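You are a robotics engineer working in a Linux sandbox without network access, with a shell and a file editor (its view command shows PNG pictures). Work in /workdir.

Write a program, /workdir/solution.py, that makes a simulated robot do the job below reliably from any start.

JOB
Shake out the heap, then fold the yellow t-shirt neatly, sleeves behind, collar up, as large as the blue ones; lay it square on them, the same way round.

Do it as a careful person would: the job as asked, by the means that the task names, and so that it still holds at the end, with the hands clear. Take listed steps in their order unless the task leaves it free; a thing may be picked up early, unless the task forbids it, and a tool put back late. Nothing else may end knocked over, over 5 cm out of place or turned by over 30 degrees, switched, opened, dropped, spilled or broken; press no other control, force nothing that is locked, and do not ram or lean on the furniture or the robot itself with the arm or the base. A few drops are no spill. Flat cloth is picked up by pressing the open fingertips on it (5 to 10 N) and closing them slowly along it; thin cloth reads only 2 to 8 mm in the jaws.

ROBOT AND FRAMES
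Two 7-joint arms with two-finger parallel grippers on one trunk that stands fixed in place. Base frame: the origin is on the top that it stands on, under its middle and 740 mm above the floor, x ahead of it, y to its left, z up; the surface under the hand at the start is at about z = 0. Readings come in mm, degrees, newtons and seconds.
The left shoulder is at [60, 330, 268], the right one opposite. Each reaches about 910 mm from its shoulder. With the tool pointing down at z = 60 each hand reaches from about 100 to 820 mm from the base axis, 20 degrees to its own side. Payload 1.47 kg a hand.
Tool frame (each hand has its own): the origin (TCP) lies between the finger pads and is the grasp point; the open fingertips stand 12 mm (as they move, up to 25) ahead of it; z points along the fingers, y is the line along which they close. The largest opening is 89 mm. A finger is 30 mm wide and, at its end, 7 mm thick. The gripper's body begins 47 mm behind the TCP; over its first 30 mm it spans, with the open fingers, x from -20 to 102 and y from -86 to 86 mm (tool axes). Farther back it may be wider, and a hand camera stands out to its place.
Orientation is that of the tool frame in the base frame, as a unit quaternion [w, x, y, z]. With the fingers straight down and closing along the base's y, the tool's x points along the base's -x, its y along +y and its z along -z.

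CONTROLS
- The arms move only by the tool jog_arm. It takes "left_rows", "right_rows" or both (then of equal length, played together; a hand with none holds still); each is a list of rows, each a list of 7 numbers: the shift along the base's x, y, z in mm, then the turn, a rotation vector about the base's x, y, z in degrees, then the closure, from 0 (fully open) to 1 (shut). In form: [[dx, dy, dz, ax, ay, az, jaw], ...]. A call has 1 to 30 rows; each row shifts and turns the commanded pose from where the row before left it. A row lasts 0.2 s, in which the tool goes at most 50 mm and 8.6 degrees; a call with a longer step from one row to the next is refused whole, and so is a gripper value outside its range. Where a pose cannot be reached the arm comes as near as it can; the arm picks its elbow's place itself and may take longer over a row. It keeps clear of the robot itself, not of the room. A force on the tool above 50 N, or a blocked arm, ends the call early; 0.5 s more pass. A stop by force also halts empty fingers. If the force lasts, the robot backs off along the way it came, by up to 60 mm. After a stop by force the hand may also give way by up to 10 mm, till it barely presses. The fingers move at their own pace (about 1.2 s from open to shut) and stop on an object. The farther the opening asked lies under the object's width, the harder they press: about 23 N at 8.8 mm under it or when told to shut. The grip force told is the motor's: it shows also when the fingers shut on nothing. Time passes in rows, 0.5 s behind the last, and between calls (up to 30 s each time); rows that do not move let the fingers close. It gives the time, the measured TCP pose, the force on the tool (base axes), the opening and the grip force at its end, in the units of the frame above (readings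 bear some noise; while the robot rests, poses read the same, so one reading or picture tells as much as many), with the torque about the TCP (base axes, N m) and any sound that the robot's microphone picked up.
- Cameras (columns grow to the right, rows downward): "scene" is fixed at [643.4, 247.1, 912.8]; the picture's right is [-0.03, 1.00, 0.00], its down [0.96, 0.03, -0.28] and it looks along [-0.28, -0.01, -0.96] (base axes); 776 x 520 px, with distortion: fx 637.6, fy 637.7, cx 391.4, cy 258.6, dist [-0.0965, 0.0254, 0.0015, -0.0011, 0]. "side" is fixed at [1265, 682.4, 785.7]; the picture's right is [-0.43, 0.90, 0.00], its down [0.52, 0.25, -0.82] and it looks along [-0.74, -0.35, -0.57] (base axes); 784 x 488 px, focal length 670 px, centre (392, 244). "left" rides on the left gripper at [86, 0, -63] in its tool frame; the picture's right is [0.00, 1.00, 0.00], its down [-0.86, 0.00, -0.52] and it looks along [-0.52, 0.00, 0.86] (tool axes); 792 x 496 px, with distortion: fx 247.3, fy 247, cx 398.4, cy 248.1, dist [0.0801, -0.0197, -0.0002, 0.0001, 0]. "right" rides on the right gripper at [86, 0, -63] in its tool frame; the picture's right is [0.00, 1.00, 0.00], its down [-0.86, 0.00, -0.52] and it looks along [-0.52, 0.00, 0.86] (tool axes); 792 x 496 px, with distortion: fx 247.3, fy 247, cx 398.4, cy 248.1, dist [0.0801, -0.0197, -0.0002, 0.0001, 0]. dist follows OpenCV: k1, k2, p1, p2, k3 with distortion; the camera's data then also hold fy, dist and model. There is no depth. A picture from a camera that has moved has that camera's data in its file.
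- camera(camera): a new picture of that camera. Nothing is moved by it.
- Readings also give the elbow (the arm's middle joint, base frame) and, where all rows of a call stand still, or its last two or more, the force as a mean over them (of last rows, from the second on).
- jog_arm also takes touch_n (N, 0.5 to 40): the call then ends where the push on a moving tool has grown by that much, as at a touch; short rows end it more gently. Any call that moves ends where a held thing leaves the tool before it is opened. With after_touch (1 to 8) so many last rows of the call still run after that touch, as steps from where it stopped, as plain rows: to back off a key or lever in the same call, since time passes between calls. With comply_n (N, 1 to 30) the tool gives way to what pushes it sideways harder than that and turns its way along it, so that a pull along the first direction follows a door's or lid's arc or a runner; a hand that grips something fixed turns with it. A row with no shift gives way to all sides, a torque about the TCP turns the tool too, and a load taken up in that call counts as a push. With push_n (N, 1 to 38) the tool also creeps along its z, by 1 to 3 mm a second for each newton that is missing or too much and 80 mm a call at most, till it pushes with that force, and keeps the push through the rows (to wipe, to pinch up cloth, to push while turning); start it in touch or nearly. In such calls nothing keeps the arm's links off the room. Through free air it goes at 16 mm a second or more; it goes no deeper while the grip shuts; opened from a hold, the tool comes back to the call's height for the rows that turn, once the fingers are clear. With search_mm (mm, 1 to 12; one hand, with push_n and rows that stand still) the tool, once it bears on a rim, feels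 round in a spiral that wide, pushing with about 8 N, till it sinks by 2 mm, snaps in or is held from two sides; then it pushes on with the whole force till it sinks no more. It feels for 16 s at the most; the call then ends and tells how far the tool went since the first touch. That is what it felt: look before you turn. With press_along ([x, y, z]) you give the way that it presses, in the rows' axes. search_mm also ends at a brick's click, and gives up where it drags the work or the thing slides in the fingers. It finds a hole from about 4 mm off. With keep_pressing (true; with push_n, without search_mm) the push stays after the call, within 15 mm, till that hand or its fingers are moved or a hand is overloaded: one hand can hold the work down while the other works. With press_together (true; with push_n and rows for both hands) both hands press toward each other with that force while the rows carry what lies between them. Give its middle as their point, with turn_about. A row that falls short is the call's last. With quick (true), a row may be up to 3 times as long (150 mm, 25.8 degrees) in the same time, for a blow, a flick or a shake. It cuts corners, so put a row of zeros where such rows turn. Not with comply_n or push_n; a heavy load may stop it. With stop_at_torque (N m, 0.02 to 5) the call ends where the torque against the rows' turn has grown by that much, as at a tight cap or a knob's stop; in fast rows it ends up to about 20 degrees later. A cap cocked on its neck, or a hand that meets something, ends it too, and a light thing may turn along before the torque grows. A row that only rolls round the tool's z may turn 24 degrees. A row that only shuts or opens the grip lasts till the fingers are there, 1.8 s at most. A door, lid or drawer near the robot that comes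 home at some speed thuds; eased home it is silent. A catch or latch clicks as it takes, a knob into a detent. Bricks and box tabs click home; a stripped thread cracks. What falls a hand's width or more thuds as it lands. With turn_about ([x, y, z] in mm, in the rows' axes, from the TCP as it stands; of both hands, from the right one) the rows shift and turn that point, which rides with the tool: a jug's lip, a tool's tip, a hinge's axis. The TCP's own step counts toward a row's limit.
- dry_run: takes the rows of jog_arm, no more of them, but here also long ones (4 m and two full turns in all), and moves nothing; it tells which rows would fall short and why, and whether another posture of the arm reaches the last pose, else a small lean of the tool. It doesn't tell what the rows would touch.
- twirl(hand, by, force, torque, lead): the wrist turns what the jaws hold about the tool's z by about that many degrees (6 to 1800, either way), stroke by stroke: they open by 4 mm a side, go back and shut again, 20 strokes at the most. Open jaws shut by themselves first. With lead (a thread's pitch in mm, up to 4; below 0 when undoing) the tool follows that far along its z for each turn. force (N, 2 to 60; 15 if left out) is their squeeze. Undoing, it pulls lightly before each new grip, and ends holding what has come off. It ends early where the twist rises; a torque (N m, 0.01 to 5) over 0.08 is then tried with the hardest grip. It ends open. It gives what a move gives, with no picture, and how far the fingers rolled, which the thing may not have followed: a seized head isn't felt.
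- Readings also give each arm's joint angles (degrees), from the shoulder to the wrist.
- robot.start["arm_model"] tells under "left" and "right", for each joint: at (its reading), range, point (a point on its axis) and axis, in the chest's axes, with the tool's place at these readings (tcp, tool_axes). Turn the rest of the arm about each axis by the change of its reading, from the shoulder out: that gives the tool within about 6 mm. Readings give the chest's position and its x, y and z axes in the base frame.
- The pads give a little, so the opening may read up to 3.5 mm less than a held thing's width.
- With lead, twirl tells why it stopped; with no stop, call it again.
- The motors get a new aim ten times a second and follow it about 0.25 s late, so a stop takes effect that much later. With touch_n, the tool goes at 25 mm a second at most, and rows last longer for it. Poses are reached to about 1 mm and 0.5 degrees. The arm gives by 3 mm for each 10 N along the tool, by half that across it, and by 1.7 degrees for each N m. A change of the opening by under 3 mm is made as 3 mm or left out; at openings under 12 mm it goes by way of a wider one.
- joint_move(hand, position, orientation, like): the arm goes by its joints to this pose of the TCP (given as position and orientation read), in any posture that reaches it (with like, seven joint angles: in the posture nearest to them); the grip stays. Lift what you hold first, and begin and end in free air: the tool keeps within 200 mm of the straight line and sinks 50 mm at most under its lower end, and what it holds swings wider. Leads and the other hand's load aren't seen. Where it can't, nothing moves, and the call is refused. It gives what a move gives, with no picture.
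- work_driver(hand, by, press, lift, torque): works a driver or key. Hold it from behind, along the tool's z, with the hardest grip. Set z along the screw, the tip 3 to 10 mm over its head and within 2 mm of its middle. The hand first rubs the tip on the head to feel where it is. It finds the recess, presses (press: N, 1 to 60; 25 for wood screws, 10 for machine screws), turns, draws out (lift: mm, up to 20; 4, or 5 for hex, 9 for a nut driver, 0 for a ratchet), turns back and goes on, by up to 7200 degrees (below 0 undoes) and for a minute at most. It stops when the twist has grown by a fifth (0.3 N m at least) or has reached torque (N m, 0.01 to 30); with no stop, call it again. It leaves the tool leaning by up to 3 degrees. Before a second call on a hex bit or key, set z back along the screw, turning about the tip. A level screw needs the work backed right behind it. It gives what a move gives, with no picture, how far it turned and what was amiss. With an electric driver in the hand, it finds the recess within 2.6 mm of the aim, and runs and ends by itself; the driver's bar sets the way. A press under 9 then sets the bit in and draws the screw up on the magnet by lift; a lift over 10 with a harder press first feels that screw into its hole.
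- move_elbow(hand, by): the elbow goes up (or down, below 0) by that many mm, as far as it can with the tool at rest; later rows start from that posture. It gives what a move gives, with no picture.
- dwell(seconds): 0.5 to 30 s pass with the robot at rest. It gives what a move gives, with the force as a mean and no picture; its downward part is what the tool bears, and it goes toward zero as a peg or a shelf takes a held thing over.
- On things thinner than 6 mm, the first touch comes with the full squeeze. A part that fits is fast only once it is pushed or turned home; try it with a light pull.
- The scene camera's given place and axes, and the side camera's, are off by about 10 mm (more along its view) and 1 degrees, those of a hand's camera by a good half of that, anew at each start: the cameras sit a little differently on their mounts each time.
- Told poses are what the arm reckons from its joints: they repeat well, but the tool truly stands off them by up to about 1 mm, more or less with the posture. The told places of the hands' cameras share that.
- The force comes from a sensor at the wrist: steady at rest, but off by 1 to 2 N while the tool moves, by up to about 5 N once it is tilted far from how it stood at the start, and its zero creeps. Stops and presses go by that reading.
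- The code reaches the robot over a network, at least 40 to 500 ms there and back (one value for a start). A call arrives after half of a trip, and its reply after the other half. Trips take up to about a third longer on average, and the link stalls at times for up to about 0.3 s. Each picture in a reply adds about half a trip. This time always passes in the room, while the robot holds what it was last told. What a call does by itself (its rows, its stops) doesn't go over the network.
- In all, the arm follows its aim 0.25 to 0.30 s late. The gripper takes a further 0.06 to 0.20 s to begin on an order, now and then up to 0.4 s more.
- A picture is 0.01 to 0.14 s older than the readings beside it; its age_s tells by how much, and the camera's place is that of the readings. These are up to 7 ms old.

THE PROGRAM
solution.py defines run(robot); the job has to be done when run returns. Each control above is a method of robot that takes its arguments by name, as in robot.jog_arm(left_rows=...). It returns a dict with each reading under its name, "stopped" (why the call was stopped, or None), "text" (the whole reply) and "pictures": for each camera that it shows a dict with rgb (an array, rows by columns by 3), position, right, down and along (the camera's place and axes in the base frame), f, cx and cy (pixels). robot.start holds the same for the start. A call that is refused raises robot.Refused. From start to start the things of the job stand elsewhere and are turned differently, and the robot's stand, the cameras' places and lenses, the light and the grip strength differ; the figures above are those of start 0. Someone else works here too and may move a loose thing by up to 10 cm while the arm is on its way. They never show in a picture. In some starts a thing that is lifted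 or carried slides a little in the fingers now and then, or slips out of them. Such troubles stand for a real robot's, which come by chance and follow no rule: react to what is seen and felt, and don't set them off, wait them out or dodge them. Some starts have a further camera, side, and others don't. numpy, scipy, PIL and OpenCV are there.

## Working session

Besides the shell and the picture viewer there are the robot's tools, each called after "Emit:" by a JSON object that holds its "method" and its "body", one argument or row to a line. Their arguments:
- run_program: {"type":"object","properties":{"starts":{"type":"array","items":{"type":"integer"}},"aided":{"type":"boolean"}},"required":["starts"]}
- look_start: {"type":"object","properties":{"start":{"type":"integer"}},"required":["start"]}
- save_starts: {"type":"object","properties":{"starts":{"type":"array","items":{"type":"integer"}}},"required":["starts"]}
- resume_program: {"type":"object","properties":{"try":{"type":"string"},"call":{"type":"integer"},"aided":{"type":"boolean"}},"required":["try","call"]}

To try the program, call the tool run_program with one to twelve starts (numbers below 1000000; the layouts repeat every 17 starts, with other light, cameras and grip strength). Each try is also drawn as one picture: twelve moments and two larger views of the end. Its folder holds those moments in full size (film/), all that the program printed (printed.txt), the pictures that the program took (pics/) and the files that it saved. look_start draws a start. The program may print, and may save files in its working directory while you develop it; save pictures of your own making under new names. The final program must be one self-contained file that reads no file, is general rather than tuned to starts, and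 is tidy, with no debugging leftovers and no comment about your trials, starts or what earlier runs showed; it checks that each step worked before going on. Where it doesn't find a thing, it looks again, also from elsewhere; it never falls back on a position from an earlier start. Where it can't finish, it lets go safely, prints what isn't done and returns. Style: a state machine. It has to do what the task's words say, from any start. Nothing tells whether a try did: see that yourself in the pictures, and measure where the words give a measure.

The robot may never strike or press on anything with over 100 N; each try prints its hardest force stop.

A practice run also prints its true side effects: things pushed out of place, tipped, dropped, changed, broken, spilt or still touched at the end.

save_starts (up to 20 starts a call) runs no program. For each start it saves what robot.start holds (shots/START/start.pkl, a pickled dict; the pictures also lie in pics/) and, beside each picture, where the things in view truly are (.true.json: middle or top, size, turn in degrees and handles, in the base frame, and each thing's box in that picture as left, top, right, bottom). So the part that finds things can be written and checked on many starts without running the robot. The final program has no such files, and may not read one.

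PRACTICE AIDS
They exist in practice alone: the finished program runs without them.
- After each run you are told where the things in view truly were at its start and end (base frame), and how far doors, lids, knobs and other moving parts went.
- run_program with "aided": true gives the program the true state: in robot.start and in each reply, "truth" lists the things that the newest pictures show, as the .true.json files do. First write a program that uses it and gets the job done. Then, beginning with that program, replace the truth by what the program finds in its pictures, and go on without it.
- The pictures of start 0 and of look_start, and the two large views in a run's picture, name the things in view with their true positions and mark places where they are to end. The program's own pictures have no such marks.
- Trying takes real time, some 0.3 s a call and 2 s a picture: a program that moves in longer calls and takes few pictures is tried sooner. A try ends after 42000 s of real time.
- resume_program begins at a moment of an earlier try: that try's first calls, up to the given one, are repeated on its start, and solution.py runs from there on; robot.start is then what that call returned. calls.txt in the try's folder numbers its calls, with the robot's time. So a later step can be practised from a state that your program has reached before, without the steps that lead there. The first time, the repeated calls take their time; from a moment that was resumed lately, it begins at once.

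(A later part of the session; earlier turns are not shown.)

```bash
cd /workdir && cat dev/mock.py dev/mock0.py dev/aid.py; sed -n 1,60p dev/lab.py; ls; ls runs | tail -20
```

```text
"""stand-in robot with the local cloth and drawn pictures"""
import sys; sys.path.insert(0,'/workdir/dev')
import acts,draw,gen,cloth,os
from lib import *
from mock0 import Kin,Refused
from spots import true_pile
def band():
    out=[]
    for front in(0,1):
        im=np.ones((500,560),'u1')
        for s in(1,-1): cv2.polylines(im,[(np.array(cloth.neckline(front))*[s,1]+[280,10]).round().astype('i4')],False,0,1)
        out.append(1-.25*(cv2.distanceTransform(im,cv2.DIST_L2,5)<14))
    return np.concatenate(out).astype('f4')
BAND=band()
class Mock(Kin):
    def __init__(s,i,seed=0,state='heap',slip=0.):
        super().__init__(i); s.rng=r=np.random.default_rng(seed+i); s.pile=s.room.pile=true_pile(i); s.slip=slip
        s.c=gen.Cloth(16.5,int(r.integers(20)),ell=float(os.environ.get('ELL',0)) or r.uniform(11,15),mu=r.uniform(.4,.6),mug=.45,th=2.6,soft=.1); acts.heap(s.c,r)
        y=[t for t in s.truth if 'yellow' in t['name']]; at=np.array(y[0]['centre'])*[1,1,0]
        s.c.set(s.c.x[:,:3]-np.r_[s.c.x[:,:2].mean(0),0]+at); s.c.boxes([(s.pile.origin,np.array([s.pile.side,s.pile.up,UP]),[*(s.pile.size/2-12),29],12)])
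        s.err={k:(r.normal(size=3)*(6 if k=='scene' else 3.3),spin(r.normal(size=3)*np.radians(.6 if k=='scene' else .33))) for k in('scene',*HANDS)}
        s.held={}; s.lag={}; s.awake=False; s.sq={h:0. for h in HANDS}
    def tip(s,h): return [a[0] for a in s.arms[h].pose(s.q[h][None])]
    def reply(s,stopped=None):
        r=super().reply(stopped); r['truth']=[]
        for h in HANDS:
            p,R=s.tip(h); r[h+'_position']=(p-TIP*R[:,2]).tolist(); r[h+'_width']=max(s.w[h],3.5*(h in s.c.pins))
        return r
    def step(s,T):
        s.t+=T
        if not s.c.pins and s.c.speed<3 and not s.awake: return
        s.awake=False
        for _ in range(max(int(round(T/.05)),1)):
            for h in s.c.pins:
                p,R=s.tip(h); a=s.lag[h]; a[0]+=(p-a[0])*.38; a[1]+=(a[0]-a[1])*.38; a[2]=spin(.25*turn_between(a[2],R))@a[2]
                s.sq[h]+=(np.clip(1-s.w[h]/s.held[h],0,1)-s.sq[h])*.4
            s.c.advance(.05,{h:(s.lag[h][1],s.lag[h][2],s.sq[h]) for h in s.c.pins})
    def jog_arm(s,left_rows=None,right_rows=None,quick=False,push_n=None,touch_n=None,**k):
        rows={h:np.array(r) for h,r in(('left',left_rows),('right',right_rows)) if r is not None}; n=len(next(iter(rows.values())))
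        assert n<=30 and not(quick and push_n); cmd={h:s.tip(h) for h in rows}; stop=None
        def go(h):
            q,m=s.arms[h].follow(s.q[h][None],*cmd[h],4); s.q[h]=q[0]
            if m[0]>10: print('   MOCK miss',h,m)
        if push_n:
            for h in rows:
                p,R=cmd[h]; g=41.*(s.pile.outside(p)<0); z=s.c.layers(p)[0]; p[2]=g+max((z[0]-g)*.45 if len(z) else 0,3); go(h)
                s.c.grab(h,p.copy(),R,s.w[h]); s.held[h]=s.w[h]; s.lag[h]=[p.copy(),p.copy(),R]; s.sq[h]=0.
        for j in range(n):
            parts=4 if touch_n else 1
            for _ in range(parts):
                for h,r in rows.items():
                    assert norm(r[j,:3])<=50*(1+2*quick) and norm(r[j,3:6])<=8.6*(1+2*quick) and 0<=r[j,6]<=1,r[j]
                    p,R=cmd[h]; R2=spin(np.radians(r[j,3:6])/parts)@R; cmd[h]=[p+r[j,:3]/parts+TIP*(R2-R)[:,2],R2]; go(h); w=89*(1-r[j,6])
                    if h in s.c.pins and (w>s.w[h]+1 and w>20 or cmd[h][0][2]>60 and s.rng.random()<s.slip):
                        s.c.drop(h); s.awake=True
                        if w<5: stop='the held thing left the tool'
                    s.w[h]=w
                s.check('jog'); s.step(.1 if touch_n else .2)
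                if touch_n and len(s.c.pins)==2:
                    u=unit(cmd['left'][0]-cmd['right'][0])
                    if acts.tension(s.c,'right')@u-acts.tension(s.c,'left')@u>1.1: stop='touch'
                if stop: break
            if stop: break
        s.step(.5); return s.reply(stop)
    def joint_move(s,hand,position,orientation,like):
        assert not s.c.pins; r=super().joint_move(hand,position,orientation,like); s.c.settle(1.); s.c.speed=0; return r
    def camera(s,camera):
        p=dict(s.start['pictures'][camera]); p.pop('dist',None); p.pop('fy',None)
        if camera in HANDS:
            P,R=s.tip(camera); ax=CAMERA_AXES@R.T; p.update(position=P+R@CAMERA_PLACE,right=ax[0],down=ax[1],along=ax[2])
        v=View(p); eye=v.position+s.err[camera][0]; H,W=p['rgb'].shape[:2]; u,w=np.meshgrid(np.arange(W),np.arange(H))
        ray=(np.stack([(u-p['cx'])/p['f'],(w-p['cy'])/p['f'],1+0*u],-1)@v.axes@s.err[camera][1]).astype('f4'); ok=ray[...,2]<-.02
        hit=lambda z:eye+ray*((z-eye[2])/np.minimum(ray[...,2:],-.02)); g=hit(0.)
        im=np.where((ok&(s.room.on_table(g)>0))[...,None],[130,120,100],[110,110,110]).astype('f4'); zp=np.full((H,W),-1.)
        for z in(2,14,26,38):
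            q=hit(z); m=ok&(s.pile.outside(q)<0); zp[m]=z; im[m]=np.array([70,95,135])*(.8 if z<38 else 1)
        loc=s.pile.local(q)-[0,s.pile.size[1]/2-4]; im[m&(np.abs(norm(loc)-58)<7)]*=.8
        x=s.c.x[:,:3]; pr=eye[:2]+(x[:,:2]-eye[:2])*eye[2]/np.maximum(eye[2]-x[:,2:],20); o=pr.min(0)-10; size=min(int((pr.max(0)-o).max()/2)+10,700)
        z,a,b,_=draw.geometry(s.c,s.c.x,o,2.,size,eye,0.); n=np.abs(b[...,2])/(norm(b[...,:3])+1e-6)
        lum=(.55+.45*n)*cv2.remap(BAND,np.stack([a[...,0]+280,a[...,1]+10+500*(a[...,3]>1.5)],-1).astype('f4'),None,cv2.INTER_LINEAR)
        m=((g[...,:2]-o)/2).astype('f4'); zc=cv2.remap(z,m,None,cv2.INTER_NEAREST,borderValue=-1); lum=cv2.remap(lum.astype('f4'),m,None,cv2.INTER_LINEAR); m=ok&(zc>0)&(zc>zp-3)
        im[m]=lum[m][:,None]*[150,122,32]; p['rgb']=np.clip(im+s.rng.normal(size=im.shape),0,255).astype('u1'); s.t+=.2
        return dict(stopped=None,text='',pictures={camera:p},truth=[])
def flat_start(m):
    import hooks
    fp=Job.find_pile
    def find_pile(s):
        r=fp(s); s.spread=None; s.folds={}; s.plan_ahead(); f=s.spots.home; f=Frame(f.origin+m.rng.normal(size=3)*10,f.angle+m.rng.normal()*3); c=m.c
        p=f.at(c.uv*[-1,1]); c.set(p+UP*(c.th*(1-.55*c.side)+m.room.ground(p))[:,None]); c.settle(); s.expected=f.at(pattern()); s.shaker.used=[(HOLDS['HH'],1e5)]; s.eyes.face=lambda f:1; Job.find_pile=fp; return r
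    Job.find_pile=find_pile
if __name__=='__main__':
    import hooks
    for a in sys.argv[1:]:
        i,seed=(list(map(int,a.split(':')))+[0])[:2]; d=f'/tmp/mock/{i}'; os.system(f'rm -rf {d}; mkdir -p {d}'); os.chdir(d); print('=== MOCK',a); t=time.time()
        m=Mock(i,seed,slip=float(os.environ.get('SLIP',0))); hooks.QUIET=True
        if os.environ.get('FLAT'): flat_start(m)
        import b1; (b1 if os.environ.get('B1') else hooks).run(m); loc=m.pile.local(m.c.x[:,:3].astype(float))
        print('=== END',a,'extent',loc.min(0),loc.max(0),'sim %.0f s, real %.0f s'%(m.t,time.time()-t),flush=True)
"""kinematics-only stand-in for the robot: catches exceptions"""
import sys; sys.path.insert(0,'/workdir/dev')
from lib import *
class Refused(Exception): pass
class Kin:
    Refused=Refused
    def __init__(s,i):
        s.start=start(i); s.arms=arms_of(s.start); s.q={h:np.radians(s.start[h+'_joint angles']) for h in HANDS}; s.w={h:88.8 for h in HANDS}; s.t=0
        a,e,w=ROOMS[i%17]; s.room=Room(a,e,w); s.pl=Planner(s.arms,s.room); s.minc=999; s.i=i
        th={}
        for f in glob.glob(f'/workdir/shots/{i}/pics/*.true.json'):
            for t in json.load(open(f))['things']: th[(t['name'],t['centre'][2])]=t
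        s.truth=s.start['truth']=sorted(th.values(),key=lambda t:(t['name'][0]!='y',-t['centre'][2]))
    def reply(s,stopped=None):
        r=dict(stopped=stopped,text='',time=round(s.t,1),truth=s.truth)
        for h in HANDS:
            p,R=s.arms[h].pose(s.q[h][None]); x,y,z,w=Rotation.from_matrix(R[0]).as_quat()
            r.update({h+'_position':p[0].tolist(),h+'_orientation':[w,x,y,z],h+'_joint angles':np.degrees(s.q[h]).tolist(),h+'_width':max(s.w[h],4),h+'_force':[0,0,0],h+'_gripper_force':0})
        return r
    def check(s,what):
        c=min(s.pl.clearance(h,s.q[h][None],s.arms[other(h)].spheres(s.q[other(h)][None])[0])[0] for h in HANDS)
        if c<10 and c<s.minc-3: print('   MOCK clearance',round(c),what,{h:(round(s.room.gaps(s.arms[h].spheres(s.q[h][None])[0])[4:].min()),int(s.room.gaps(s.arms[h].spheres(s.q[h][None])[0])[4:].argmin()+4),round(s.pl.clearance(h,s.q[h][None])[0]),s.arms[h].pose(s.q[h][None])[0][0].round().tolist()) for h in HANDS})
        s.minc=c if c<10 else 999
    def jog_arm(s,left_rows=None,right_rows=None,quick=False,**k):
        rows={h:np.array(r) for h,r in(('left',left_rows),('right',right_rows)) if r is not None}
        cmd={h:[a[0] for a in s.arms[h].pose(s.q[h][None])] for h in rows}; n=len(next(iter(rows.values())))
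        assert n<=30 and not(quick and 'push_n' in k)
        for j in range(n):
            for h,r in rows.items():
                assert norm(r[j,:3])<=50*(1+2*quick) and norm(r[j,3:6])<=8.6*(1+2*quick) and 0<=r[j,6]<=1,r[j]
                cmd[h]=[cmd[h][0]+r[j,:3],spin(np.radians(r[j,3:6]))@cmd[h][1]]
                q,m=s.arms[h].follow(s.q[h][None],*cmd[h],4); s.q[h]=q[0]; s.w[h]=89*(1-r[j,6])
                if m[0]>10: print('   MOCK miss',h,m)
            s.check('jog')
        s.t+=n*.2+.5; return s.reply()
    def joint_move(s,hand,position,orientation,like):
        a=s.q[hand]; b=np.radians(like)
        for t in np.linspace(0,1,12): s.q[hand]=a+t*(b-a); s.check('jm')
        s.t+=1.5+np.abs(b-a).max()*1.5; return s.reply()
    def dwell(s,seconds): s.t+=seconds; return s.reply()
    def camera(s,camera):
        p=dict(s.start['pictures'][camera])
        if camera in HANDS:
            P,R=[a[0] for a in s.arms[camera].pose(s.q[camera][None])]; ax=CAMERA_AXES@R.T
            p.update(position=P+R@CAMERA_PLACE,right=ax[0],down=ax[1],along=ax[2])
        v=View(p); im=np.zeros_like(p['rgb']); im[:]=(130,120,100)
        cv2.fillPoly(im,[v.project(np.array(s.truth[0]['corners'])*[1,1,0]).astype('i4')],(150,120,40)); p['rgb']=im
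        return dict(stopped=None,text='',pictures={camera:p},truth=s.truth)
"""logging wrapper round the robot"""
import sys; sys.path.insert(0,'/workdir/dev')
from lib import *
class Logged:
    def __init__(s,robot):
        s.r=robot; s.start=robot.start; s.Refused=robot.Refused; s.t0=s.tl=time.time(); s.n=0; s.f=open('log.pkl','wb'); s.yellow=None; s.blue=''; s.t=0; s.note(robot.start)
        print('clock',time.strftime('%H:%M:%S'))
    def note(s,r):
        for t in r.get('truth') or []:
            if 'yellow' in t['name']: s.yellow=t
        blue=[t for t in r.get('truth') or [] if 'blue' in t['name']]
        if blue: t=max(blue,key=lambda t:t['centre'][2]); s.blue='BLUE %s %s'%(t['centre'],t['yaw']+90)
    def __getattr__(s,name):
        def f(**k):
            t=time.time(); think=t-s.tl
            try: r=getattr(s.r,name)(**k)
            except s.Refused as e: print('REFUSED',name,e,flush=True); s.tl=time.time(); raise
            s.n+=1; s.note(r); s.tl=time.time()
            pickle.dump((name,k,{a:b for a,b in r.items() if a!='pictures'}),s.f); s.f.flush()
            dt=(r.get('time') or s.t)-s.t; s.t+=dt; rows=k.get('left_rows') or k.get('right_rows') or []
            print(s.n,name,k.get('camera') or k.get('hand') or len(rows),'push'*('push_n' in k),'| think %.1f real %.0f/%.0f t %.1f(+%.1f)'%(think,s.tl-t,s.tl-s.t0,s.t,dt),r['stopped'] or '',
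              *([f"{h[0]}{np.round(r[h+'_position']).astype(int).tolist()} w{r[h+'_width']:.1f} f{norm(np.array(r[h+'_force'])):.0f}" for h in HANDS] if 'left_position' in r else []),
              *(['dq %.0f'%np.abs(np.array(k['like'])-r[k['hand']+'_joint angles']).max()] if name=='joint_move' else []),flush=True)
            return r
        return f
def true_pile(truth):
    if not any('blue' in t['name'] for t in truth): return Pile([-300,200,0],heading(45),(330,330),41)
    t=max([t for t in truth if 'blue' in t['name']],key=lambda t:t['centre'][2])
    return Pile(t['centre'],heading(t['yaw']+90),t['size'][:2],41)
def chart_picture(chart,outline=None,marks=()):
    im=np.ascontiguousarray(chart.merged(lambda rgb:rgb,0)[...,::-1]); im=np.clip(im*(110/max(np.median(im[chart.source>=0]),1)),0,255).astype('u1')
    if outline is not None: im[tuple(np.round(chart.index(outline.rim)).astype(int).T[::-1])]=(0,0,255)
    im=np.ascontiguousarray(im.transpose(1,0,2)[::-1,::-1]); n=len(im)-1
    for name,p in marks:
        i=chart.index(p); c=(int(n-i[1]),int(n-i[0])); cv2.circle(im,c,3,(255,0,0),-1); cv2.putText(im,name,(c[0]+4,c[1]-4),0,.45,(255,255,255),1)
    return im
"""resume experiments: the next file in /workdir/q is run"""
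import sys,os; sys.path.insert(0,'/workdir/dev')
import lib,traceback
from lib import *
from aid import Logged,chart_picture
class Wrap:
    def __init__(s,robot,n):
        s.r=robot; s.Refused=robot.Refused; s.start={**start(n),**{k:v for k,v in robot.start.items() if k!='pictures'}}
    def __getattr__(s,name): return getattr(s.r,name)
class Lab:
    def __init__(s,robot,n):
        s.robot=Logged(Wrap(robot,n)); s.robot.t=s.robot.start.get('time',0); s.body=Body(s.robot); s.room=Room(*ROOMS[n%17]); s.k=0
        s.room.pile=Box([-900,-900,0],0,(215,244),41)
        for h in HANDS: s.body.opening[h]=0.0 if s.body.width(h)<12 else WIDEST if s.body.width(h)>85 else s.body.width(h)
        s._h=None
    @property
    def handler(s):
        if s._h is None: s._h=Handler(s.body,s.room)
        return s._h
    def view(s,camera): return Handler.view(s,camera)
    def rows(s,hands=HANDS): return Rows(s.body,list(hands))
    def grip(s,tag=''):
        print('  GRIP',tag,*['%s w%.1f g%.0f z%.1f f%s'%(h[0],s.body.width(h),s.body.now[h+'_gripper_force'],s.body.pose(h)[0][2],np.array(s.body.now[h+'_force'])) for h in HANDS],flush=True)
    def snap(s,tag,cameras=HANDS):
        out=[]
        for c in cameras:
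            v=s.view(c); s.k+=1; cv2.imwrite(f'p{s.k:02d}_{tag}_{c}.jpg',v.rgb[...,::-1],[1,93]); out.append(v)
        return out
    def chart(s,tag,views,centre,half=330,height=4,marks=()):
        c=Chart(np.array(centre,float),half,views,s.room,height,step=max(half/220,.7)); s.k+=1
        im=chart_picture(c,None,marks); cv2.putText(im,tag,(4,16),0,.55,(255,255,255),2); cv2.imwrite(f'c{s.k:02d}_{tag}.jpg',im); return c
    def edge(s,hand,point,outward,view=None):
        """the true edge near a point, from the hand's picture"""
        view=view or s.view(hand); t=np.arange(-30,30,.5); across=np.cross(UP,outward)
        pts=at_height(point,3)+t[None,:,None]*outward+np.arange(-10,11,5)[:,None,None]*across
        y=cv2.remap(yellowness(view.rgb),view.project(pts),None,cv2.INTER_LINEAR)>0
        d=np.median(y.sum(1))*.5-30; print('  edge',hand,d); return at_height(point,0)+d*outward
    def frame_for(s,hand,outward,roll=0.,pitch=0.):
        """tool down, closing across an edge, nearest to the present yaw; roll lowers the outer finger"""
        now=bearing(s.body.pose(hand)[1][:,0]); yaw=now+wrap(2*(bearing(outward)+90-now))/2
        return spin(np.radians(pitch)*tool_down(yaw)[:,1])@tool_down(yaw,roll,bearing(-outward))
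def run(robot):
    for f in sorted(glob.glob('/workdir/q/*.py')):
        g=f.replace('/q/','/q/done/')
        try: os.rename(f,g)
        except OSError: continue
        print('EXPERIMENT',os.path.basename(f),time.strftime('%H:%M:%S'))
        env=dict(globals()); env['robot']=robot
        try: exec(open(g).read(),env)
        except Exception: traceback.print_exc(file=sys.stdout)
        print('END',time.strftime('%H:%M:%S')); return
F1=Frame([628,334,0],157.7)
def pinch(L,spec,close,force=7,rest=3,snap=True):
    """spec: hand -> dict(at, out, opening, margin, roll, along) ; close: openings of the closing rows"""
    hover={}
    for h,p in spec.items():
        out=p['out']; p['frame']=L.frame_for(h,np.cross(UP,out) if p.get('along') else out,p.get('roll',0),p.get('pitch',0))
        hover[h]=(at_height(p['at'],85),p['frame'])
    L.rows(spec).to(hover,240,{h:p['opening'] for h,p in spec.items()},2).play()
    near={}
data
dev
pics
q
runs
shots
solution.py
src
start0
007_start2
007_start3
007_start9
008_start1
009_start2
010_start1
011_start1
012_start1
013_start1
014_start1
015_start1
016_start1
017_start1
018_start1
019_start0
019_start2
019_start3
019_start5
019_start8
019_start9
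```

```bash
cd /workdir && cat > dev/why.py <<'E'
import sys; sys.path.insert(0,'/workdir/dev')
from land import *
def why(c,least=2.0):
    pl=c.planner; out=[]; cen={}
    for h in c.hands:
        arm=pl.arms[h]; q=c.postures[h]; cen[h]=ce=arm.spheres(q); room=pl.room.gaps(ce)[:,4:]
        own=sphere_gaps(ce[:,WRIST:],RADII[WRIST:],ce[:,:SHOULDER+1],RADII[:SHOULDER+1])+5
        sp=np.degrees(np.minimum(q-arm.limits[:,0],arm.limits[:,1]-q)); sp[:,3]=np.minimum(sp[:,3],(np.degrees(q[:,3])-STRAIGHT_ELBOW)/2)
        m=np.array([norm(arm.pose(q[k:k+1])[0][0]-c.poses(s)[h][0]) for k,s in enumerate(c.stages)])
        for n,v,o,f in(('room',room,4,lambda g:(40-g)/9),('own',own,WRIST,lambda g:(40-g)/9),('joint',sp,1,lambda g:(10-g)/2.5),('miss',-m[:,None],0,lambda g:-g/3-1)):
            k,j=np.unravel_index(v.argmin(),v.shape)
            if f(v.min())>least: out.append(f'{h[0]} {n}#{j+o} {v.min():.0f} @{c.stages[k]:.1f}')
    if len(c.hands)==2:
        g=sphere_gaps(cen['left'],RADII,cen['right'],RADII); k,j=np.unravel_index(g.argmin(),g.shape)
        if (40-g.min())/9>least: out.append(f'pair#{j} {g.min():.0f} @{c.stages[k]:.1f}')
        l,r=cen['left'],cen['right']; cloth=l[...,-1:,:2]+np.linspace(0,1,6)[:,None]*(r-l)[...,-1:,:2]; g=sphere_gaps(cloth,-20,pl.posts[:,:2],pl.posts[:,2]); k,j=np.unravel_index(g.argmin(),g.shape)
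        if (40-g.min())/9>least: out.append(f'cloth {g.min():.0f} @{c.stages[k]:.1f}')
    return 'strain %.1f cost %.0f '%(c.strain,c.cost)+', '.join(out)
if __name__=='__main__':
    i=int(sys.argv[1]); h=handler(i); c=Carrier(h,SIZE); pile=h.room.pile; x,y,a=PACK[i]; p=Box([x,y,0],a,(208,230)); o=drawn(p.corners())
    pol=Course.polish
    def polish(s,*a):
        b=s.cost; t=time.time(); r=pol(s,*a); print('    draft %.0f ->'%b,why(s),'%.1fs'%(time.time()-t),flush=True); return r
    Course.polish=polish
    for short,turn in eval(sys.argv[2]):
        g=Box(pile.origin+short*heading(pile.angle+turn/2),pile.angle+turn,p.size); print(short,turn,g.origin.round(),[(round(float(w[0])),list(w[1])) for w in h.hands_for(c.edge_grips(o,p)[::8])])
        l=c.lift(o,p,g)
        if l: describe(l)
E
export OPENBLAS_NUM_THREADS=1; python dev/why.py 5 "[(0,0),(80,0),(80,20),(120,25),(170,15)]"; python - <<'E'
import sys; sys.path.insert(0,'/workdir/dev')
from land import *
ims=[]
for i in (5,3,9,2,0,15):
    h=handler(i); im,px=canvas(h)
    if i in PACK:
        x,y,a=PACK[i]; p=Box([x,y,0],a,(208,230)); cv2.fillPoly(im,[px(p.corners())],(40,200,230)); cv2.circle(im,px(p.at([0,100])),4,(0,90,90),-1)
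    cv2.putText(im,str(i),(5,20),0,.7,(0,0,0),2); ims.append(im)
sheet(ims)
E
```

```text
0 0 [-237.  176.    0.] [(13, ['left', 'right']), (37, ['left', 'right'])]
    draft 4605 -> strain 113.7 cost 2411 l room#24 -5 @1.0, r room#17 -34 @6.7, pair#25 -12 @1.0 1.1s
    draft 5164 -> strain 110.7 cost 2647 l room#13 -14 @6.3, r room#18 -40 @6.6, pair#25 21 @3.0 0.7s
    draft 8943 -> strain 88.3 cost 1519 l room#23 2 @1.0, l joint#7 0 @11.0, r room#17 -22 @7.0, pair#4 8 @6.1 1.1s
    draft 10147 -> strain 110.0 cost 2814 l room#25 -2 @11.0, l own#17 2 @12.0, l joint#4 1 @12.0, r room#13 -42 @10.0, r miss#0 -19 @13.0, pair#16 -14 @1.0 1.7s
    draft 17231 -> strain 129.7 cost 7768 l room#19 -29 @6.9, l own#17 -20 @11.0, l joint#4 0 @12.0, r room#12 -42 @12.0, r joint#7 0 @7.0, pair#17 -62 @0.0 0.7s
    draft 25842 -> strain 98.7 cost 4605 l room#19 -12 @8.5, l joint#4 0 @4.0, l miss#0 -12 @4.0, r room#13 -49 @9.5, r joint#7 0 @7.0, pair#15 -16 @0.0 1.6s
80 0 [-162.  203.    0.] [(13, ['left', 'right']), (37, ['left', 'right'])]
    draft 2662 -> strain 39.5 cost 473 l room#24 1 @1.0, l own#21 6 @13.0, l joint#6 0 @6.0, l miss#0 -12 @11.0, r room#15 20 @9.0, pair#25 18 @0.5 1.1s
    draft 6188 -> strain 21.8 cost 616 l room#23 -2 @1.0, l own#23 2 @12.0, l joint#6 0 @6.0, r room#19 9 @2.0, r joint#7 0 @7.0, r miss#0 -14 @0.0, pair#4 16 @10.0 1.1s
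    draft 6741 -> strain 14.8 cost 64 l room#24 5 @1.0 4.8s
    draft 8965 -> strain 89.5 cost 3217 l room#13 -2 @4.4, l own#25 10 @13.0, l joint#7 2 @5.0, r room#20 -28 @6.2, r joint#7 0 @7.0, pair#16 -45 @1.0 1.1s
    draft 15180 -> strain 124.2 cost 6108 l room#25 -14 @11.0, l own#26 18 @13.0, r room#19 -37 @6.3, pair#16 -60 @0.5 0.7s
    draft 21999 -> strain 132.4 cost 8905 l room#13 -9 @4.6, l joint#4 -3 @0.5, l miss#0 -34 @1.0, r room#13 -45 @12.5, r joint#7 0 @7.0, pair#4 -64 @12.0 1.1s
80 20 [-168.  216.    0.] [(13, ['left', 'right']), (37, ['left', 'right'])]
    draft 3829 -> strain 92.8 cost 2034 l room#24 2 @1.0, r room#17 -47 @8.0, pair#0 1 @12.0 1.1s
    draft 5101 -> strain 100.9 cost 1264 l room#24 6 @1.0, r room#20 -18 @6.8, pair#1 10 @12.0 1.4s
    draft 14481 -> strain 157.1 cost 6680 l room#11 -73 @12.5, l own#17 -28 @11.0, l joint#2 0 @8.0, l miss#0 -14 @12.0, r room#15 -29 @12.5, pair#0 1 @12.0 1.2s
    draft 9479 -> strain 116.5 cost 7921 l room#13 -23 @4.8, l own#17 -22 @10.0, l joint#4 0 @12.0, r room#20 -47 @6.0, r joint#7 0 @3.0, r miss#0 -20 @10.0, pair#16 -51 @0.0 0.4s
    draft 23603 -> strain 119.9 cost 9065 l room#21 -45 @6.6, l joint#4 -5 @1.5, l miss#0 -25 @1.0, r room#13 -42 @11.0, r joint#4 1 @9.0, pair#15 -59 @2.7 1.1s
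    draft 50313 -> strain 153.5 cost 12125 l room#13 -17 @4.7, l own#17 -36 @11.0, l joint#2 0 @7.0, l miss#0 -13 @12.0, r room#14 -45 @6.1, pair#18 -72 @6.2 1.5s
120 25 [-136.  240.    0.] [(13, ['left', 'right']), (37, ['left', 'right'])]
    draft 6998 -> strain 16.8 cost 140 l room#24 6 @1.0, r room#18 18 @11.0, pair#0 3 @12.0 1.7s
    draft 8151 -> strain 15.4 cost 88 l room#24 5 @1.0, pair#1 13 @12.0 3.2s
    draft 18213 -> strain 167.9 cost 17245 l room#11 -57 @10.0, l own#17 -18 @11.0, l joint#2 0 @8.5, l miss#0 -25 @12.0, r room#16 -62 @9.5, pair#1 -33 @12.0 0.4s
    draft 46011 -> strain 184.9 cost 12131 l room#18 -33 @8.0, l own#24 -6 @12.0, l joint#4 1 @12.0, r room#14 -13 @11.0, r joint#4 -1 @9.0, pair#18 -62 @12.5 0.9s
    draft 55060 -> strain 165.1 cost 27457 l room#13 -41 @5.0, l own#17 -34 @11.0, l joint#4 -2 @0.5, l miss#0 -40 @1.0, r room#15 -31 @8.0, r joint#4 -8 @11.0, r miss#0 -44 @12.0, pair#3 -76 @11.0 0.9s
    draft 67104 -> strain 341.3 cost 24042 l room#20 -61 @6.8, l own#22 -32 @13.0, l joint#4 -14 @2.7, l miss#0 -42 @1.0, r room#19 -24 @5.5, r joint#7 0 @7.0, pair#16 -68 @2.7 0.6s
170 15 [-86. 254.   0.] [(13, ['left', 'right']), (37, ['left', 'right'])]
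    draft 6598 -> strain 19.9 cost 853 l room#24 -0 @1.0, l own#25 19 @12.0, l joint#6 0 @6.0, r room#25 14 @7.0, pair#0 13 @12.0, cloth 8 @12.0 1.8s
    draft 12866 -> strain 150.9 cost 7771 l room#11 -54 @10.0, l own#25 -29 @13.0, l joint#1 0 @11.0, l miss#0 -15 @13.0, r room#26 8 @7.0, r joint#4 -0 @0.0, pair#1 -27 @11.0, cloth -0 @13.0 0.6s
    draft 22706 -> strain 82.4 cost 1062 l room#18 -14 @6.5, l own#23 11 @13.0, l joint#1 0 @12.5, pair#1 8 @11.0, cloth 11 @12.0 2.3s
    draft 31199 -> strain 144.7 cost 15633 l room#17 -35 @8.0, l own#27 10 @12.0, l joint#4 -14 @1.5, l miss#0 -30 @2.7, r room#15 -33 @8.5, pair#4 -68 @12.0, cloth 8 @12.0 0.7s
    draft 33971 -> strain 156.0 cost 9748 l room#13 2 @4.4, l own#25 -29 @12.5, l joint#4 -5 @2.7, l miss#0 -26 @1.5, r room#23 -3 @0.5, r joint#4 -0 @12.5, r miss#0 -12 @12.0, pair#3 -72 @12.0, cloth -2 @13.0 0.9s
    draft 34817 -> strain 106.6 cost 5923 l room#13 -13 @4.6, l own#25 -32 @13.0, l joint#7 0 @5.0, l miss#0 -19 @10.0, r room#19 -13 @6.2, r joint#7 0 @7.0, pair#16 -47 @0.5 1.3s
```

View /tmp/m.jpg

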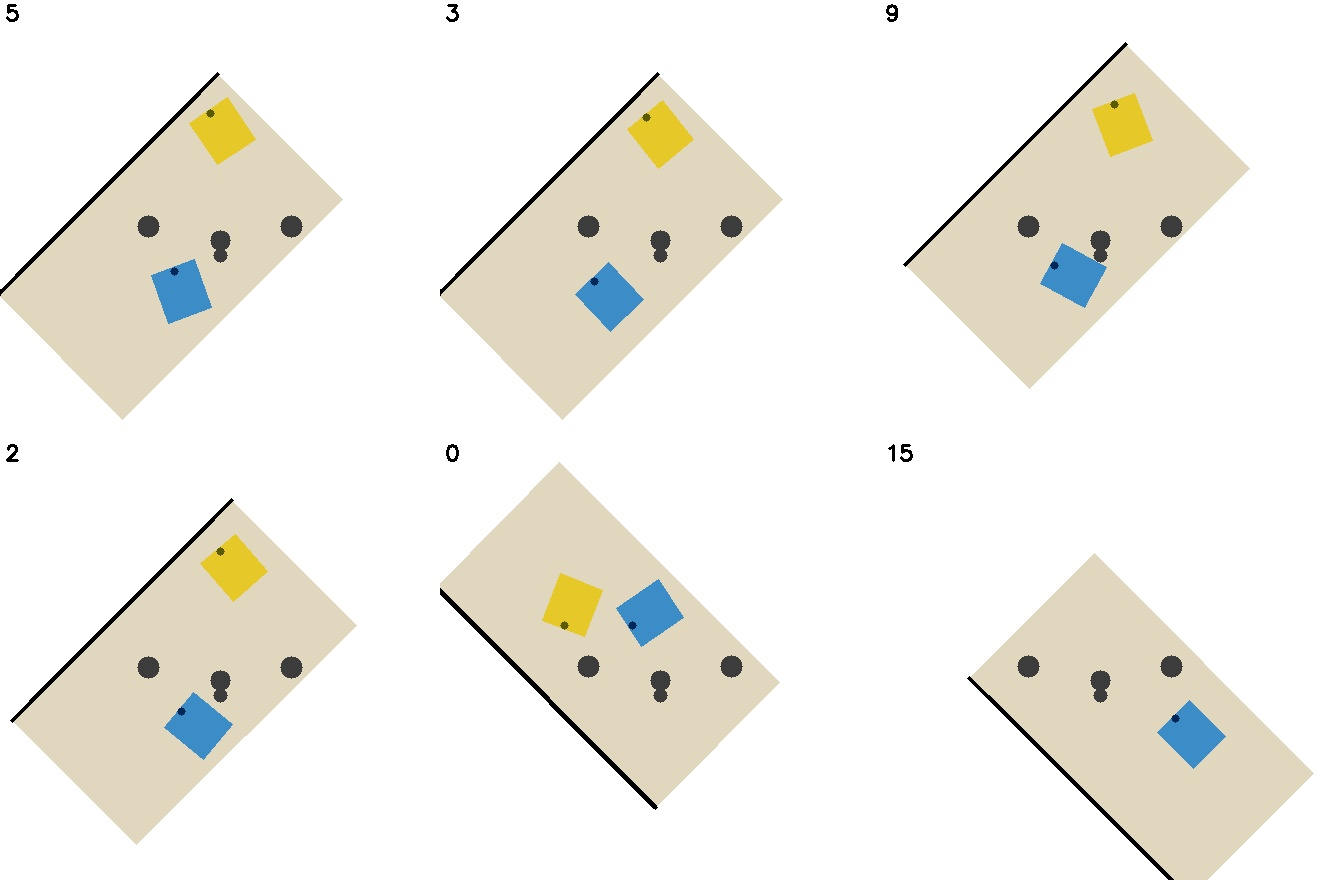

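```bash
cd /workdir && grep -n "class Carrier" -A62 data/src_019/f_plans.py | sed -n 1,75p; cat dev/ed.py
```

```text
142:class Carrier:
143-    """Both hands lift the folded shirt by the corners at its collar and lay it on the pile, crease first.
144-    Where they cannot reach over the pile they lay it short of it, and then draw it on by the crease."""
145-    SHORTS = (0, 40, 80, 120, 170, 220, 280)
146-
147-    def __init__(self, handler, size):
148-        self.handler, self.room, self.size = handler, handler.room, size
149-        self.gate_short = 0     # how short of the pile the last way through a gate ended
150-
151-    def misfit(self, packet):
152-        """How far the worst edge of the folded shirt lies from the pile's."""
153-        corners = self.room.pile.local(packet.corners())
154-        return max(np.abs(corners.max(0) - self.size / 2).max(), np.abs(corners.min(0) + self.size / 2).max())
155-
156-    def cost(self, packets):
157-        """Roughly how hard it is to lift folded shirts that lie so, with the hands the right way round for the pile."""
158-        pile, costs = self.room.pile, []
159-        for side in (1, -1):
160-            left, right = (packets.at([(out, 100), (out, -50), (out, -95)]) + np.outer([10, 190, 280], UP)
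161-                           for out in (85 * side, -85 * side))
162-            crossed = np.maximum(abs(line_angle(side * pile.side, 0 * UP)) - 80, 0) / 15
163-            costs.append(self.handler.pair_cost(left, right) + crossed ** 2)
164-        return np.minimum(*costs) + norm(packets.origin - pile.origin) / 400
165-
166-    def edge_grip(self, edge, outward, depth):
167-        return Grip(edge + (self.room.ground(edge - 20 * outward) + 8) * UP, outward, depth)
168-
169-    def corner_grips(self, outline, packet, end):
170-        """Grips across the two corners at the collar's end (1) or the crease's (-1)."""
171-        ways = {side: unit(side * packet.side + end * packet.up) for side in (1, -1)}
172-        return [self.edge_grip(outline.tip(packet.at(packet.size / 2 * (side, end)), way), way, 15) for side, way in ways.items()]
173-
174-    def plan(self, outline, packet):
175-        """The next move toward the pile."""
176-        pile, moves = self.room.pile, self.draws(outline, packet)
177-        for short in self.SHORTS:
178-            later = (HANDLING + short / 10) * (short > 0)
179-            if any(move.cost < later + 6 or move.lifted and move.course.strain < 5 for move in moves) or (short and self.misfit(packet) < min(short, 35) - 10):
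180-                break
181-            goal = Box(pile.at((0, short)), pile.angle, packet.size)
182-            gate = gateway(self.handler.bases, packet.origin, goal.at((0, -120)))
183-            for course in self.lifts(outline, packet, goal, gate) if not gate or short >= self.gate_short else ():
184-                moves.append(Move(course.cost / 2 + later, course, goal, True))
185-                self.gate_short = min(short, 80) if gate else self.gate_short
186-        if not moves:
187-            raise NoWay("the arms cannot bring the folded shirt to the pile from there")
188-        return min(moves, key=lambda move: move.cost)
189-
190-    def lifts(self, outline, packet, goal, gate):
191-        """The course, if there is one, that lifts the folded shirt to the goal."""
192-        handler = self.handler
193-        for _, grips in handler.hands_for(self.corner_grips(outline, packet, 1)):
194-            course = handler.plan(grips, *(functools.partial(self.lift_keys, grips, packet, goal, gate, lead)
195-                                           for lead in ((1, -1) if gate else (0,))))
196-            if course:
197-                return [course]
198-        return []
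199-
200-    def lift_keys(self, grips, packet, goal, gate, lead, hand, yaw):
201-        """Lift till the shirt hangs, set its crease down just beyond the goal's far edge and draw it down into place.
202-        It passes a gate edge on, with the left hand (1) or the right one (-1) in the lead."""
203-        grip, base, ground = grips[hand], self.handler.bases[hand], self.room.ground
204-        local, line = packet.local(grip.held), line_angle(grips["left"].held, grips["right"].held)
def edit(f,*pairs):
    s=open('/workdir/'+f).read()
    for a,b in pairs:
        assert s.count(a)==1,(f,a,s.count(a)); s=s.replace(a,b)
    open('/workdir/'+f,'w').write(s)
```

```bash
cd /workdir && cat src/d_sight.py
```

```text
# ---------------------------------------------------------------- seeing

FINGER_SPHERES = np.array([(0, side * y, z - TIP, r) for side in (-1, 1)
                           for y, z, r in ((49, 3, 15), (50, -14, 17), (54, -32, 21), (72, -48, 24))]
                          + [(0, 0, -110, 44)], float)
POLE_SPHERES = np.array([(*(np.array(a) + t * np.subtract(b, a)), radius + 8) for a, b, radius in POLE
                         for t in np.linspace(0, 1, int(norm(np.subtract(b, a)) / radius) + 2)])


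def tints(rgb, blur=0.8):
    """Warmth (yellow against blue), redness (red against green) and brightness of each pixel."""
    smooth = cv2.GaussianBlur(rgb.astype(np.float32), (0, 0), blur) + 3
    red, green, blue = np.moveaxis(np.log(smooth), -1, 0)
    return (red + green) / 2 - blue, red - green, smooth.mean(2)


def yellowness(rgb):
    """Above 0 on the yellow shirt."""
    warmth, redness, brightness = tints(rgb)
    least = 0.54 - 0.14 * np.clip((35 - brightness) / 20, 0, 1)
    return np.minimum(warmth - least, np.minimum(redness + 0.05, 0.3 + 0.2 * warmth - redness) * 3)


def blueness(rgb):
    """Above 0 on the blue shirts."""
    warmth, redness, _ = tints(rgb, 1.2)
    return np.minimum(-0.09 - warmth, -0.1 - redness)


def grey_warmth(warmth, redness, brightness):
    """The warmth of grey things in a picture: the colder of its two peaks, grey and wood."""
    usable = (brightness > 45) & (brightness < 235) & (redness > -0.2)
    counts, edges = np.histogram(warmth[usable], bins=120, range=(-0.4, 0.8))
    counts, levels = np.sqrt(ndi.gaussian_filter1d(counts.astype(float), 2.5)), (edges[1:] + edges[:-1]) / 2
    wood = ndi.maximum_filter1d(np.r_[counts[27:], np.zeros(27)], 11)
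    score = (counts + 0.05 * counts.max()) * (wood + 0.25 * counts.max()) * np.exp(-((levels - 0.04) / 0.3) ** 2)
    return levels[score.argmax()]


def find_room(views, bases):
    """Fit the table's outline to the wood in the views; the walls are where no veined floor shows beyond it."""
    step = 6
    line = np.arange(-1410, 1411, step)
    cells = np.stack([*np.meshgrid(line, line, indexing="ij"), np.zeros((len(line),) * 2)], -1)
    wood, plain, veins = np.zeros((3,) + cells.shape[:2], np.float32)
    for view in views:
        warmth, redness, brightness = tints(view.rgb, 1.2)
        warmth = warmth - grey_warmth(warmth, redness, brightness)
        telling = (brightness > 35) & (warmth > -0.2) & (warmth < 0.8) & (redness > -0.25)
        votes = np.where(telling, np.where(warmth > 0.135, 1, -1), 0).astype(np.float32)
        shade = np.log(view.rgb.mean(2, dtype=np.float32) + 5)
        grain = np.abs(cv2.GaussianBlur(shade, (0, 0), 1.5) - cv2.GaussianBlur(shade, (0, 0), 4))
        grain = cv2.medianBlur(np.clip(grain * 3000, 0, 255).astype(np.uint8), 31).astype(np.float32)
        pixels = view.project(cells)
        votes = cv2.remap(votes, pixels, None, cv2.INTER_NEAREST) * (norm(cells - view.position) < 3 * view.position[2])
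        wood += votes > 0
        plain += votes < 0
        veins += (votes < 0) * cv2.remap(grain, pixels, None, cv2.INTER_NEAREST)
    score = np.where(wood > 0, 1, np.where(plain > 0, -0.6, 0)).astype(np.float32)
    fits = []
    for angle in np.arange(180.0):
        turned = cv2.warpAffine(score, cv2.getRotationMatrix2D((len(line) // 2,) * 2, -angle, 1), score.shape)
        inside = cv2.boxFilter(turned, -1, (int(TABLE_DEPTH / step), int(TABLE_LENGTH / step)),
                               normalize=False, borderType=cv2.BORDER_CONSTANT)
        for base in bases:
            inside[np.abs(line - base @ heading(angle)) > TABLE_LENGTH / 2 - 30] = -1e8
            inside[:, np.abs(line - base @ heading(angle + 90)) > TABLE_DEPTH / 2 - 30] = -1e8
        i, j = np.unravel_index(inside.argmax(), inside.shape)
        fits.append((inside[i, j], angle, line[i], line[j]))
    _, angle, middle_u, middle_v = max(fits)
    u, v = cells @ heading(angle) - middle_u, cells @ heading(angle + 90) - middle_v
    known = (plain > 0) & (wood == 0)

    def floor_share(beyond, beside):
        strip = known & (beyond > 30) & (beyond < 300) & beside
        return (veins[strip] > 25 * plain[strip]).sum() / (50 + strip.sum())

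    side = np.sign(sum(s * (floor_share(s * u - TABLE_LENGTH / 2, np.abs(v) < 300)
                            - floor_share(s * v - TABLE_DEPTH / 2, np.abs(u) < TABLE_LENGTH / 2)) for s in (1, -1))) or 1
    return Room(angle - 180 * (side < 0), side * middle_u + TABLE_LENGTH / 2, side * middle_v + TABLE_DEPTH / 2)


def unhidden(eye, points, spheres):
    """Whether each point can be seen from the eye past the spheres (x, y, z, radius). Eyes may be many."""
    rays = points - eye[..., None, :]
    length = norm(rays)[..., None]
    centres = spheres[..., :3] - eye[..., None, :]
    along = rays @ np.swapaxes(centres, -1, -2) / length
    nearest = np.clip(along, 0, length)
    squares = (centres ** 2).sum(-1)[..., None, :] - 2 * along * nearest + nearest ** 2
    return (squares > spheres[..., None, :, 3] ** 2).all(-1)


def with_radii(centres, radii):
    return np.concatenate([centres, np.broadcast_to(radii[:, None], centres.shape[:-1] + (1,))], -1)


def own_blinds(centres, position, frame):
    """The spheres of an arm that can stand before its own hand camera."""
    fingers = position[..., None, :] + FINGER_SPHERES[:, :3] @ np.swapaxes(frame, -1, -2)
    return np.concatenate([with_radii(centres[..., :WRIST, :], RADII[:WRIST] + 10),
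                           with_radii(fingers, FINGER_SPHERES[:, 3])], -2)


class Grid:
    """Level cells; columns run along the base's x, rows along its y."""

    def __init__(self, origin, step):
        self.origin, self.step = origin, step

    def index(self, points):
        return (np.asarray(points)[..., :2] - self.origin[:2]) / self.step

    def place(self, indices):
        indices = np.asarray(indices, float)
        return np.concatenate([self.origin[:2] + indices * self.step, 0 * indices[..., :1]], -1)

    def at(self, values, points):
        column, row = np.moveaxis(self.index(points), -1, 0)
        found = ndi.map_coordinates(values, [np.ravel(row), np.ravel(column)], order=1, mode="nearest")
        return found.reshape(row.shape)


class Chart(Grid):
    """A square as seen from above, put together from views, the most trusted first.
    What it shows is taken to lie at a height over the table or, if draped, over the table and the pile."""

    def __init__(self, centre, half, views, room, height, draped=True, step=2.0):
        super().__init__(at_height(centre, height) - [half, half, 0], step)
        line = np.arange(int(2 * half / step) // 5 * 5) * step
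        self.cells = self.origin + np.stack([*np.meshgrid(line, line), np.zeros((len(line),) * 2)], -1)
        self.cells[..., 2] += draped * room.ground(self.cells)
        self.near_table = room.on_table(self.cells) > -70
        self.source = np.full(self.cells.shape[:2], -1)
        self.layers = []
        coarse = self.cells[2::5, 2::5]
        for index, view in enumerate(views):
            pixels = view.project(self.cells)
            clear = unhidden(view.position, coarse.reshape(-1, 3), view.blinds).reshape(coarse.shape[:2])
            if view.position[2] > SHELF_HEIGHT:
                for level in (SHELF_HEIGHT, min(SHELF_HEIGHT + 200, view.position[2])):
                    crossing = coarse + (view.position - coarse) * level / view.position[2]
                    clear &= crossing @ room.axes[1] < room.wall - SHELF_DEPTH - 15
            seen = np.kron(clear, np.ones((5, 5), bool))
            seen &= view.holds(pixels)
            self.source[seen & (self.source < 0)] = index
            self.layers.append((view, pixels))

    def merged(self, measure, unknown=-1):
        """A measure of the pictures, laid out on the chart."""
        layers = [cv2.remap(measure(view.rgb), pixels, None, cv2.INTER_LINEAR) for view, pixels in self.layers]
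        merged = np.full_like(layers[0], unknown)
        for index, values in enumerate(layers):
            merged[self.source == index] = values[self.source == index]
        return merged

    def outline(self, colour, least=4000.0):
        """The outline of the largest patch of a colour, or None."""
        mask = largest_patch((self.merged(colour) > 0) & self.near_table)
        return Outline(self, mask) if mask.sum() * self.step ** 2 > least else None

    def hidden(self, points):
        """Whether no view shows these points."""
        return self.at(np.pad(self.source[1:-1, 1:-1] < 0, 1, constant_values=True).astype(float), points) > 0


def largest_patch(mask):
    labels, count = ndi.label(ndi.binary_opening(mask, iterations=1))
    if not count:
        return np.zeros_like(mask)
    return ndi.binary_fill_holes(labels == np.bincount(labels.ravel())[1:].argmax() + 1)


class Outline:
    """The outline of a patch on a grid: its rim in steps of about 8 mm, with the way inward at each."""

    def __init__(self, grid, mask):
        self.grid, self.mask = grid, mask
        self.area = mask.sum() * grid.step ** 2
        inner, outer = (cv2.distanceTransform(m.astype(np.uint8), cv2.DIST_L2, 5) for m in (mask, ~mask))
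        self.depth = (inner - outer - mask + 0.5) * grid.step
        stride = int(8 / grid.step)
        self.points = grid.place(np.argwhere(mask[::stride, ::stride])[:, ::-1] * stride)
        self.centre = self.points.mean(0)
        contour = max(cv2.findContours(mask.astype(np.uint8), cv2.RETR_EXTERNAL, cv2.CHAIN_APPROX_NONE)[0], key=len)
        line = ndi.gaussian_filter1d(grid.place(contour[::-1, 0]), 3.5 / grid.step, axis=0, mode="wrap")
        line = np.r_[line, line[:1]]
        along = np.r_[0, np.cumsum(norm(np.diff(line, axis=0)))]
        steps = np.linspace(0, along[-1], max(int(along[-1] / 8), 8), endpoint=False)
        self.rim = np.stack([np.interp(steps, along, column) for column in line.T], 1)
        self.inward = np.cross(UP, unit(ndi.gaussian_filter1d(self.rim, 2.2, axis=0, order=1, mode="wrap")))

    def inside(self, points):
        """How far inside the outline the points lie."""
        return self.grid.at(self.depth, points)

    def extent(self, start, direction):
        """How far the patch reaches from a point in a direction."""
        steps = np.arange(0, 400.0)
        return np.max(steps[self.inside(start + steps[:, None] * direction) > 0], initial=0)

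    def tip(self, near, outward):
        """The corner that points outward, near a point."""
        apart = norm(self.rim - at_height(near, 0))
        rim = self.rim[apart < max(60, apart.min() + 30)]
        out = rim @ outward
        middle = np.average(rim, 0, np.maximum(out - out.max() + 14, 0))
        return middle + outward * (out.max() - middle @ outward)

    def box(self, eye=None, height=0.0):
        """The rectangle along the patch's four edges. An eye beyond an edge also sees the flank under it."""
        angle = cv2.minAreaRect(self.rim[:, :2].astype(np.float32))[2]
        for _ in range(3):
            frame, edges, slopes = Frame(self.centre, angle), [], []
            for outward in heading(angle + np.array([-90.0, 0, 90, 180])):
                out, along = (self.rim - frame.origin) @ outward, (self.rim - frame.origin) @ np.cross(UP, outward)
                on_edge = (out > 0) & (np.abs(along - (along.max() + along.min()) / 2) < 0.36 * np.ptp(along))
                edges.append(np.percentile(out[on_edge], 60))
                slopes.append(np.polyfit(along[on_edge], out[on_edge], 1)[0])
                if eye is not None:
                    edges[-1] -= max((eye - frame.origin) @ outward - edges[-1], 0) * height / eye[2]
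            angle -= np.degrees(np.median(slopes))
        right, top, left, bottom = edges
        return Box(frame.at([(right - left) / 2, (top - bottom) / 2]), frame.angle, [right + left, top + bottom], height)

    def features(self):
        """The shape as seen from each point of the rim, in that point's own axes."""
        count = len(self.rim)
        axes = np.stack([self.inward, np.cross(self.inward, UP)], 1)
        steps = np.array([2, 4, 7, 12, 20, 34])
        steps = np.r_[steps, -steps]
        neighbours = self.rim[(np.arange(count)[:, None] + steps) % count] - self.rim[:, None]
        neighbours = neighbours @ np.swapaxes(axes, 1, 2) / (4.0 * np.abs(steps)[:, None])
        radii = np.repeat([45.0, 95, 170, 270, 390], 9)
        fan = heading(np.outer([34, 30, 26, 20, 15], np.arange(-4, 5)).ravel())[:, :2] * radii[:, None]
        around = np.tanh(self.inside(self.rim[:, None] + fan @ axes) / (0.3 * radii))
        middle = (axes @ (self.centre - self.rim)[..., None])[..., 0] / 120
        whole = np.tile([self.area / 4e4 - 2.7, count / 50 - 3.5], (count, 1))
        return np.c_[neighbours.reshape(count, -1), around, middle, whole].astype(np.float32)


def drawn(corners):
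    """The outline of a polygon."""
    grid = Grid(corners.min(0) - 40, 2.0)
    mask = np.zeros(grid.index(corners.max(0) + 40).astype(int)[::-1], np.uint8)
    return Outline(grid, cv2.fillPoly(mask, [grid.index(corners).round().astype(np.int32)], 1) > 0)


# The right half of the flat shirt's outline, from the middle of the hem.
HEM, ARMPIT, CUFF, SLEEVE_TIP = (170, 0), (170, 265), (206, 260), (262, 340)
SHOULDER_TIP, NECK_SIDE, NAPE = (149, 427), (54, 473), (0, 462)
LENGTH = NECK_SIDE[1]


def pattern(folds=None):
    """Points round the flat shirt. Folds tell for each side (1, -1) that is folded in how far out the fold lies."""
    pieces = []
    for side in (1, -1):
        corners = [HEM, ARMPIT, CUFF, SLEEVE_TIP, SHOULDER_TIP]
        if folds and side in folds:
            corners = [(folds[side], 0), (folds[side], np.interp(folds[side], *zip(NECK_SIDE, SHOULDER_TIP)))]
        corners = np.array([(0, 0), *corners, NECK_SIDE, NAPE])[::side] * [side, 1]
        pieces += [np.linspace(a, b, int(norm(b - a) / 15) + 1, endpoint=False) for a, b in zip(corners, corners[1:])]
    return np.concatenate(pieces)


def fit_pattern(outline, points, guesses):
    """The frame near one of the guesses in which the points lie best on the outline."""
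    def depths(pose):
        return np.r_[outline.inside(Frame([pose[0], pose[1], 0], pose[2] / 3).at(points)), 0.3 * (pose - first)]

    fits = []
    for guess in guesses:
        pose = first = np.r_[guess.origin[:2], 3 * guess.angle]
        for scale in (40, 7):
            fit = least_squares(depths, pose, loss="cauchy", f_scale=scale, max_nfev=25,
                                jac=lambda p: np.stack([depths(p + d) - depths(p - d) for d in np.eye(3)], 1) / 2)
            pose = fit.x
        fits.append((fit.cost, pose))
    pose = min(fits, key=lambda fit: fit[0])[1]
    return Frame([pose[0], pose[1], 0], pose[2] / 3)


def find_collar(views, frame, neck, height, play=24):
    """Look for the dark band of the front neckline under a point of the frame. Gives its contrast and its shift."""
    arc = np.radians(np.arange(-60, 61, 6.0))
    normal = np.stack([np.sin(arc), -np.cos(arc)], 1)
    shifts = np.stack(np.meshgrid(*[np.arange(-play, play + 1, 2.0)] * 2), -1).reshape(-1, 2)
    best = (0.0, np.zeros(2))
    for view in views:
        probes = frame.at(neck + 70 * normal[::4]) + height * UP
        pixels = view.project(probes)
        if not (unhidden(view.position, probes, view.blinds).all() and view.holds(pixels).all()):
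            continue
        shade = np.log(cv2.GaussianBlur(view.rgb.mean(2, dtype=np.float32), (0, 0), 1.1) + 5)
        for radius in (50, 58, 66):
            rings = [np.add(neck, [0, radius - 64]) + shifts[:, None] + (radius + d) * normal for d in (-11, 0, 11)]
            inner, band, outer = (cv2.remap(shade, view.project(frame.at(ring) + height * UP), None, cv2.INTER_LINEAR)
                                  for ring in rings)
            contrast = np.clip(np.minimum(inner, outer) - band, -0.1, 0.12).mean(1)
            best = max(best, (contrast.max(), shifts[contrast.argmax()]), key=lambda found: found[0])
    return best
```

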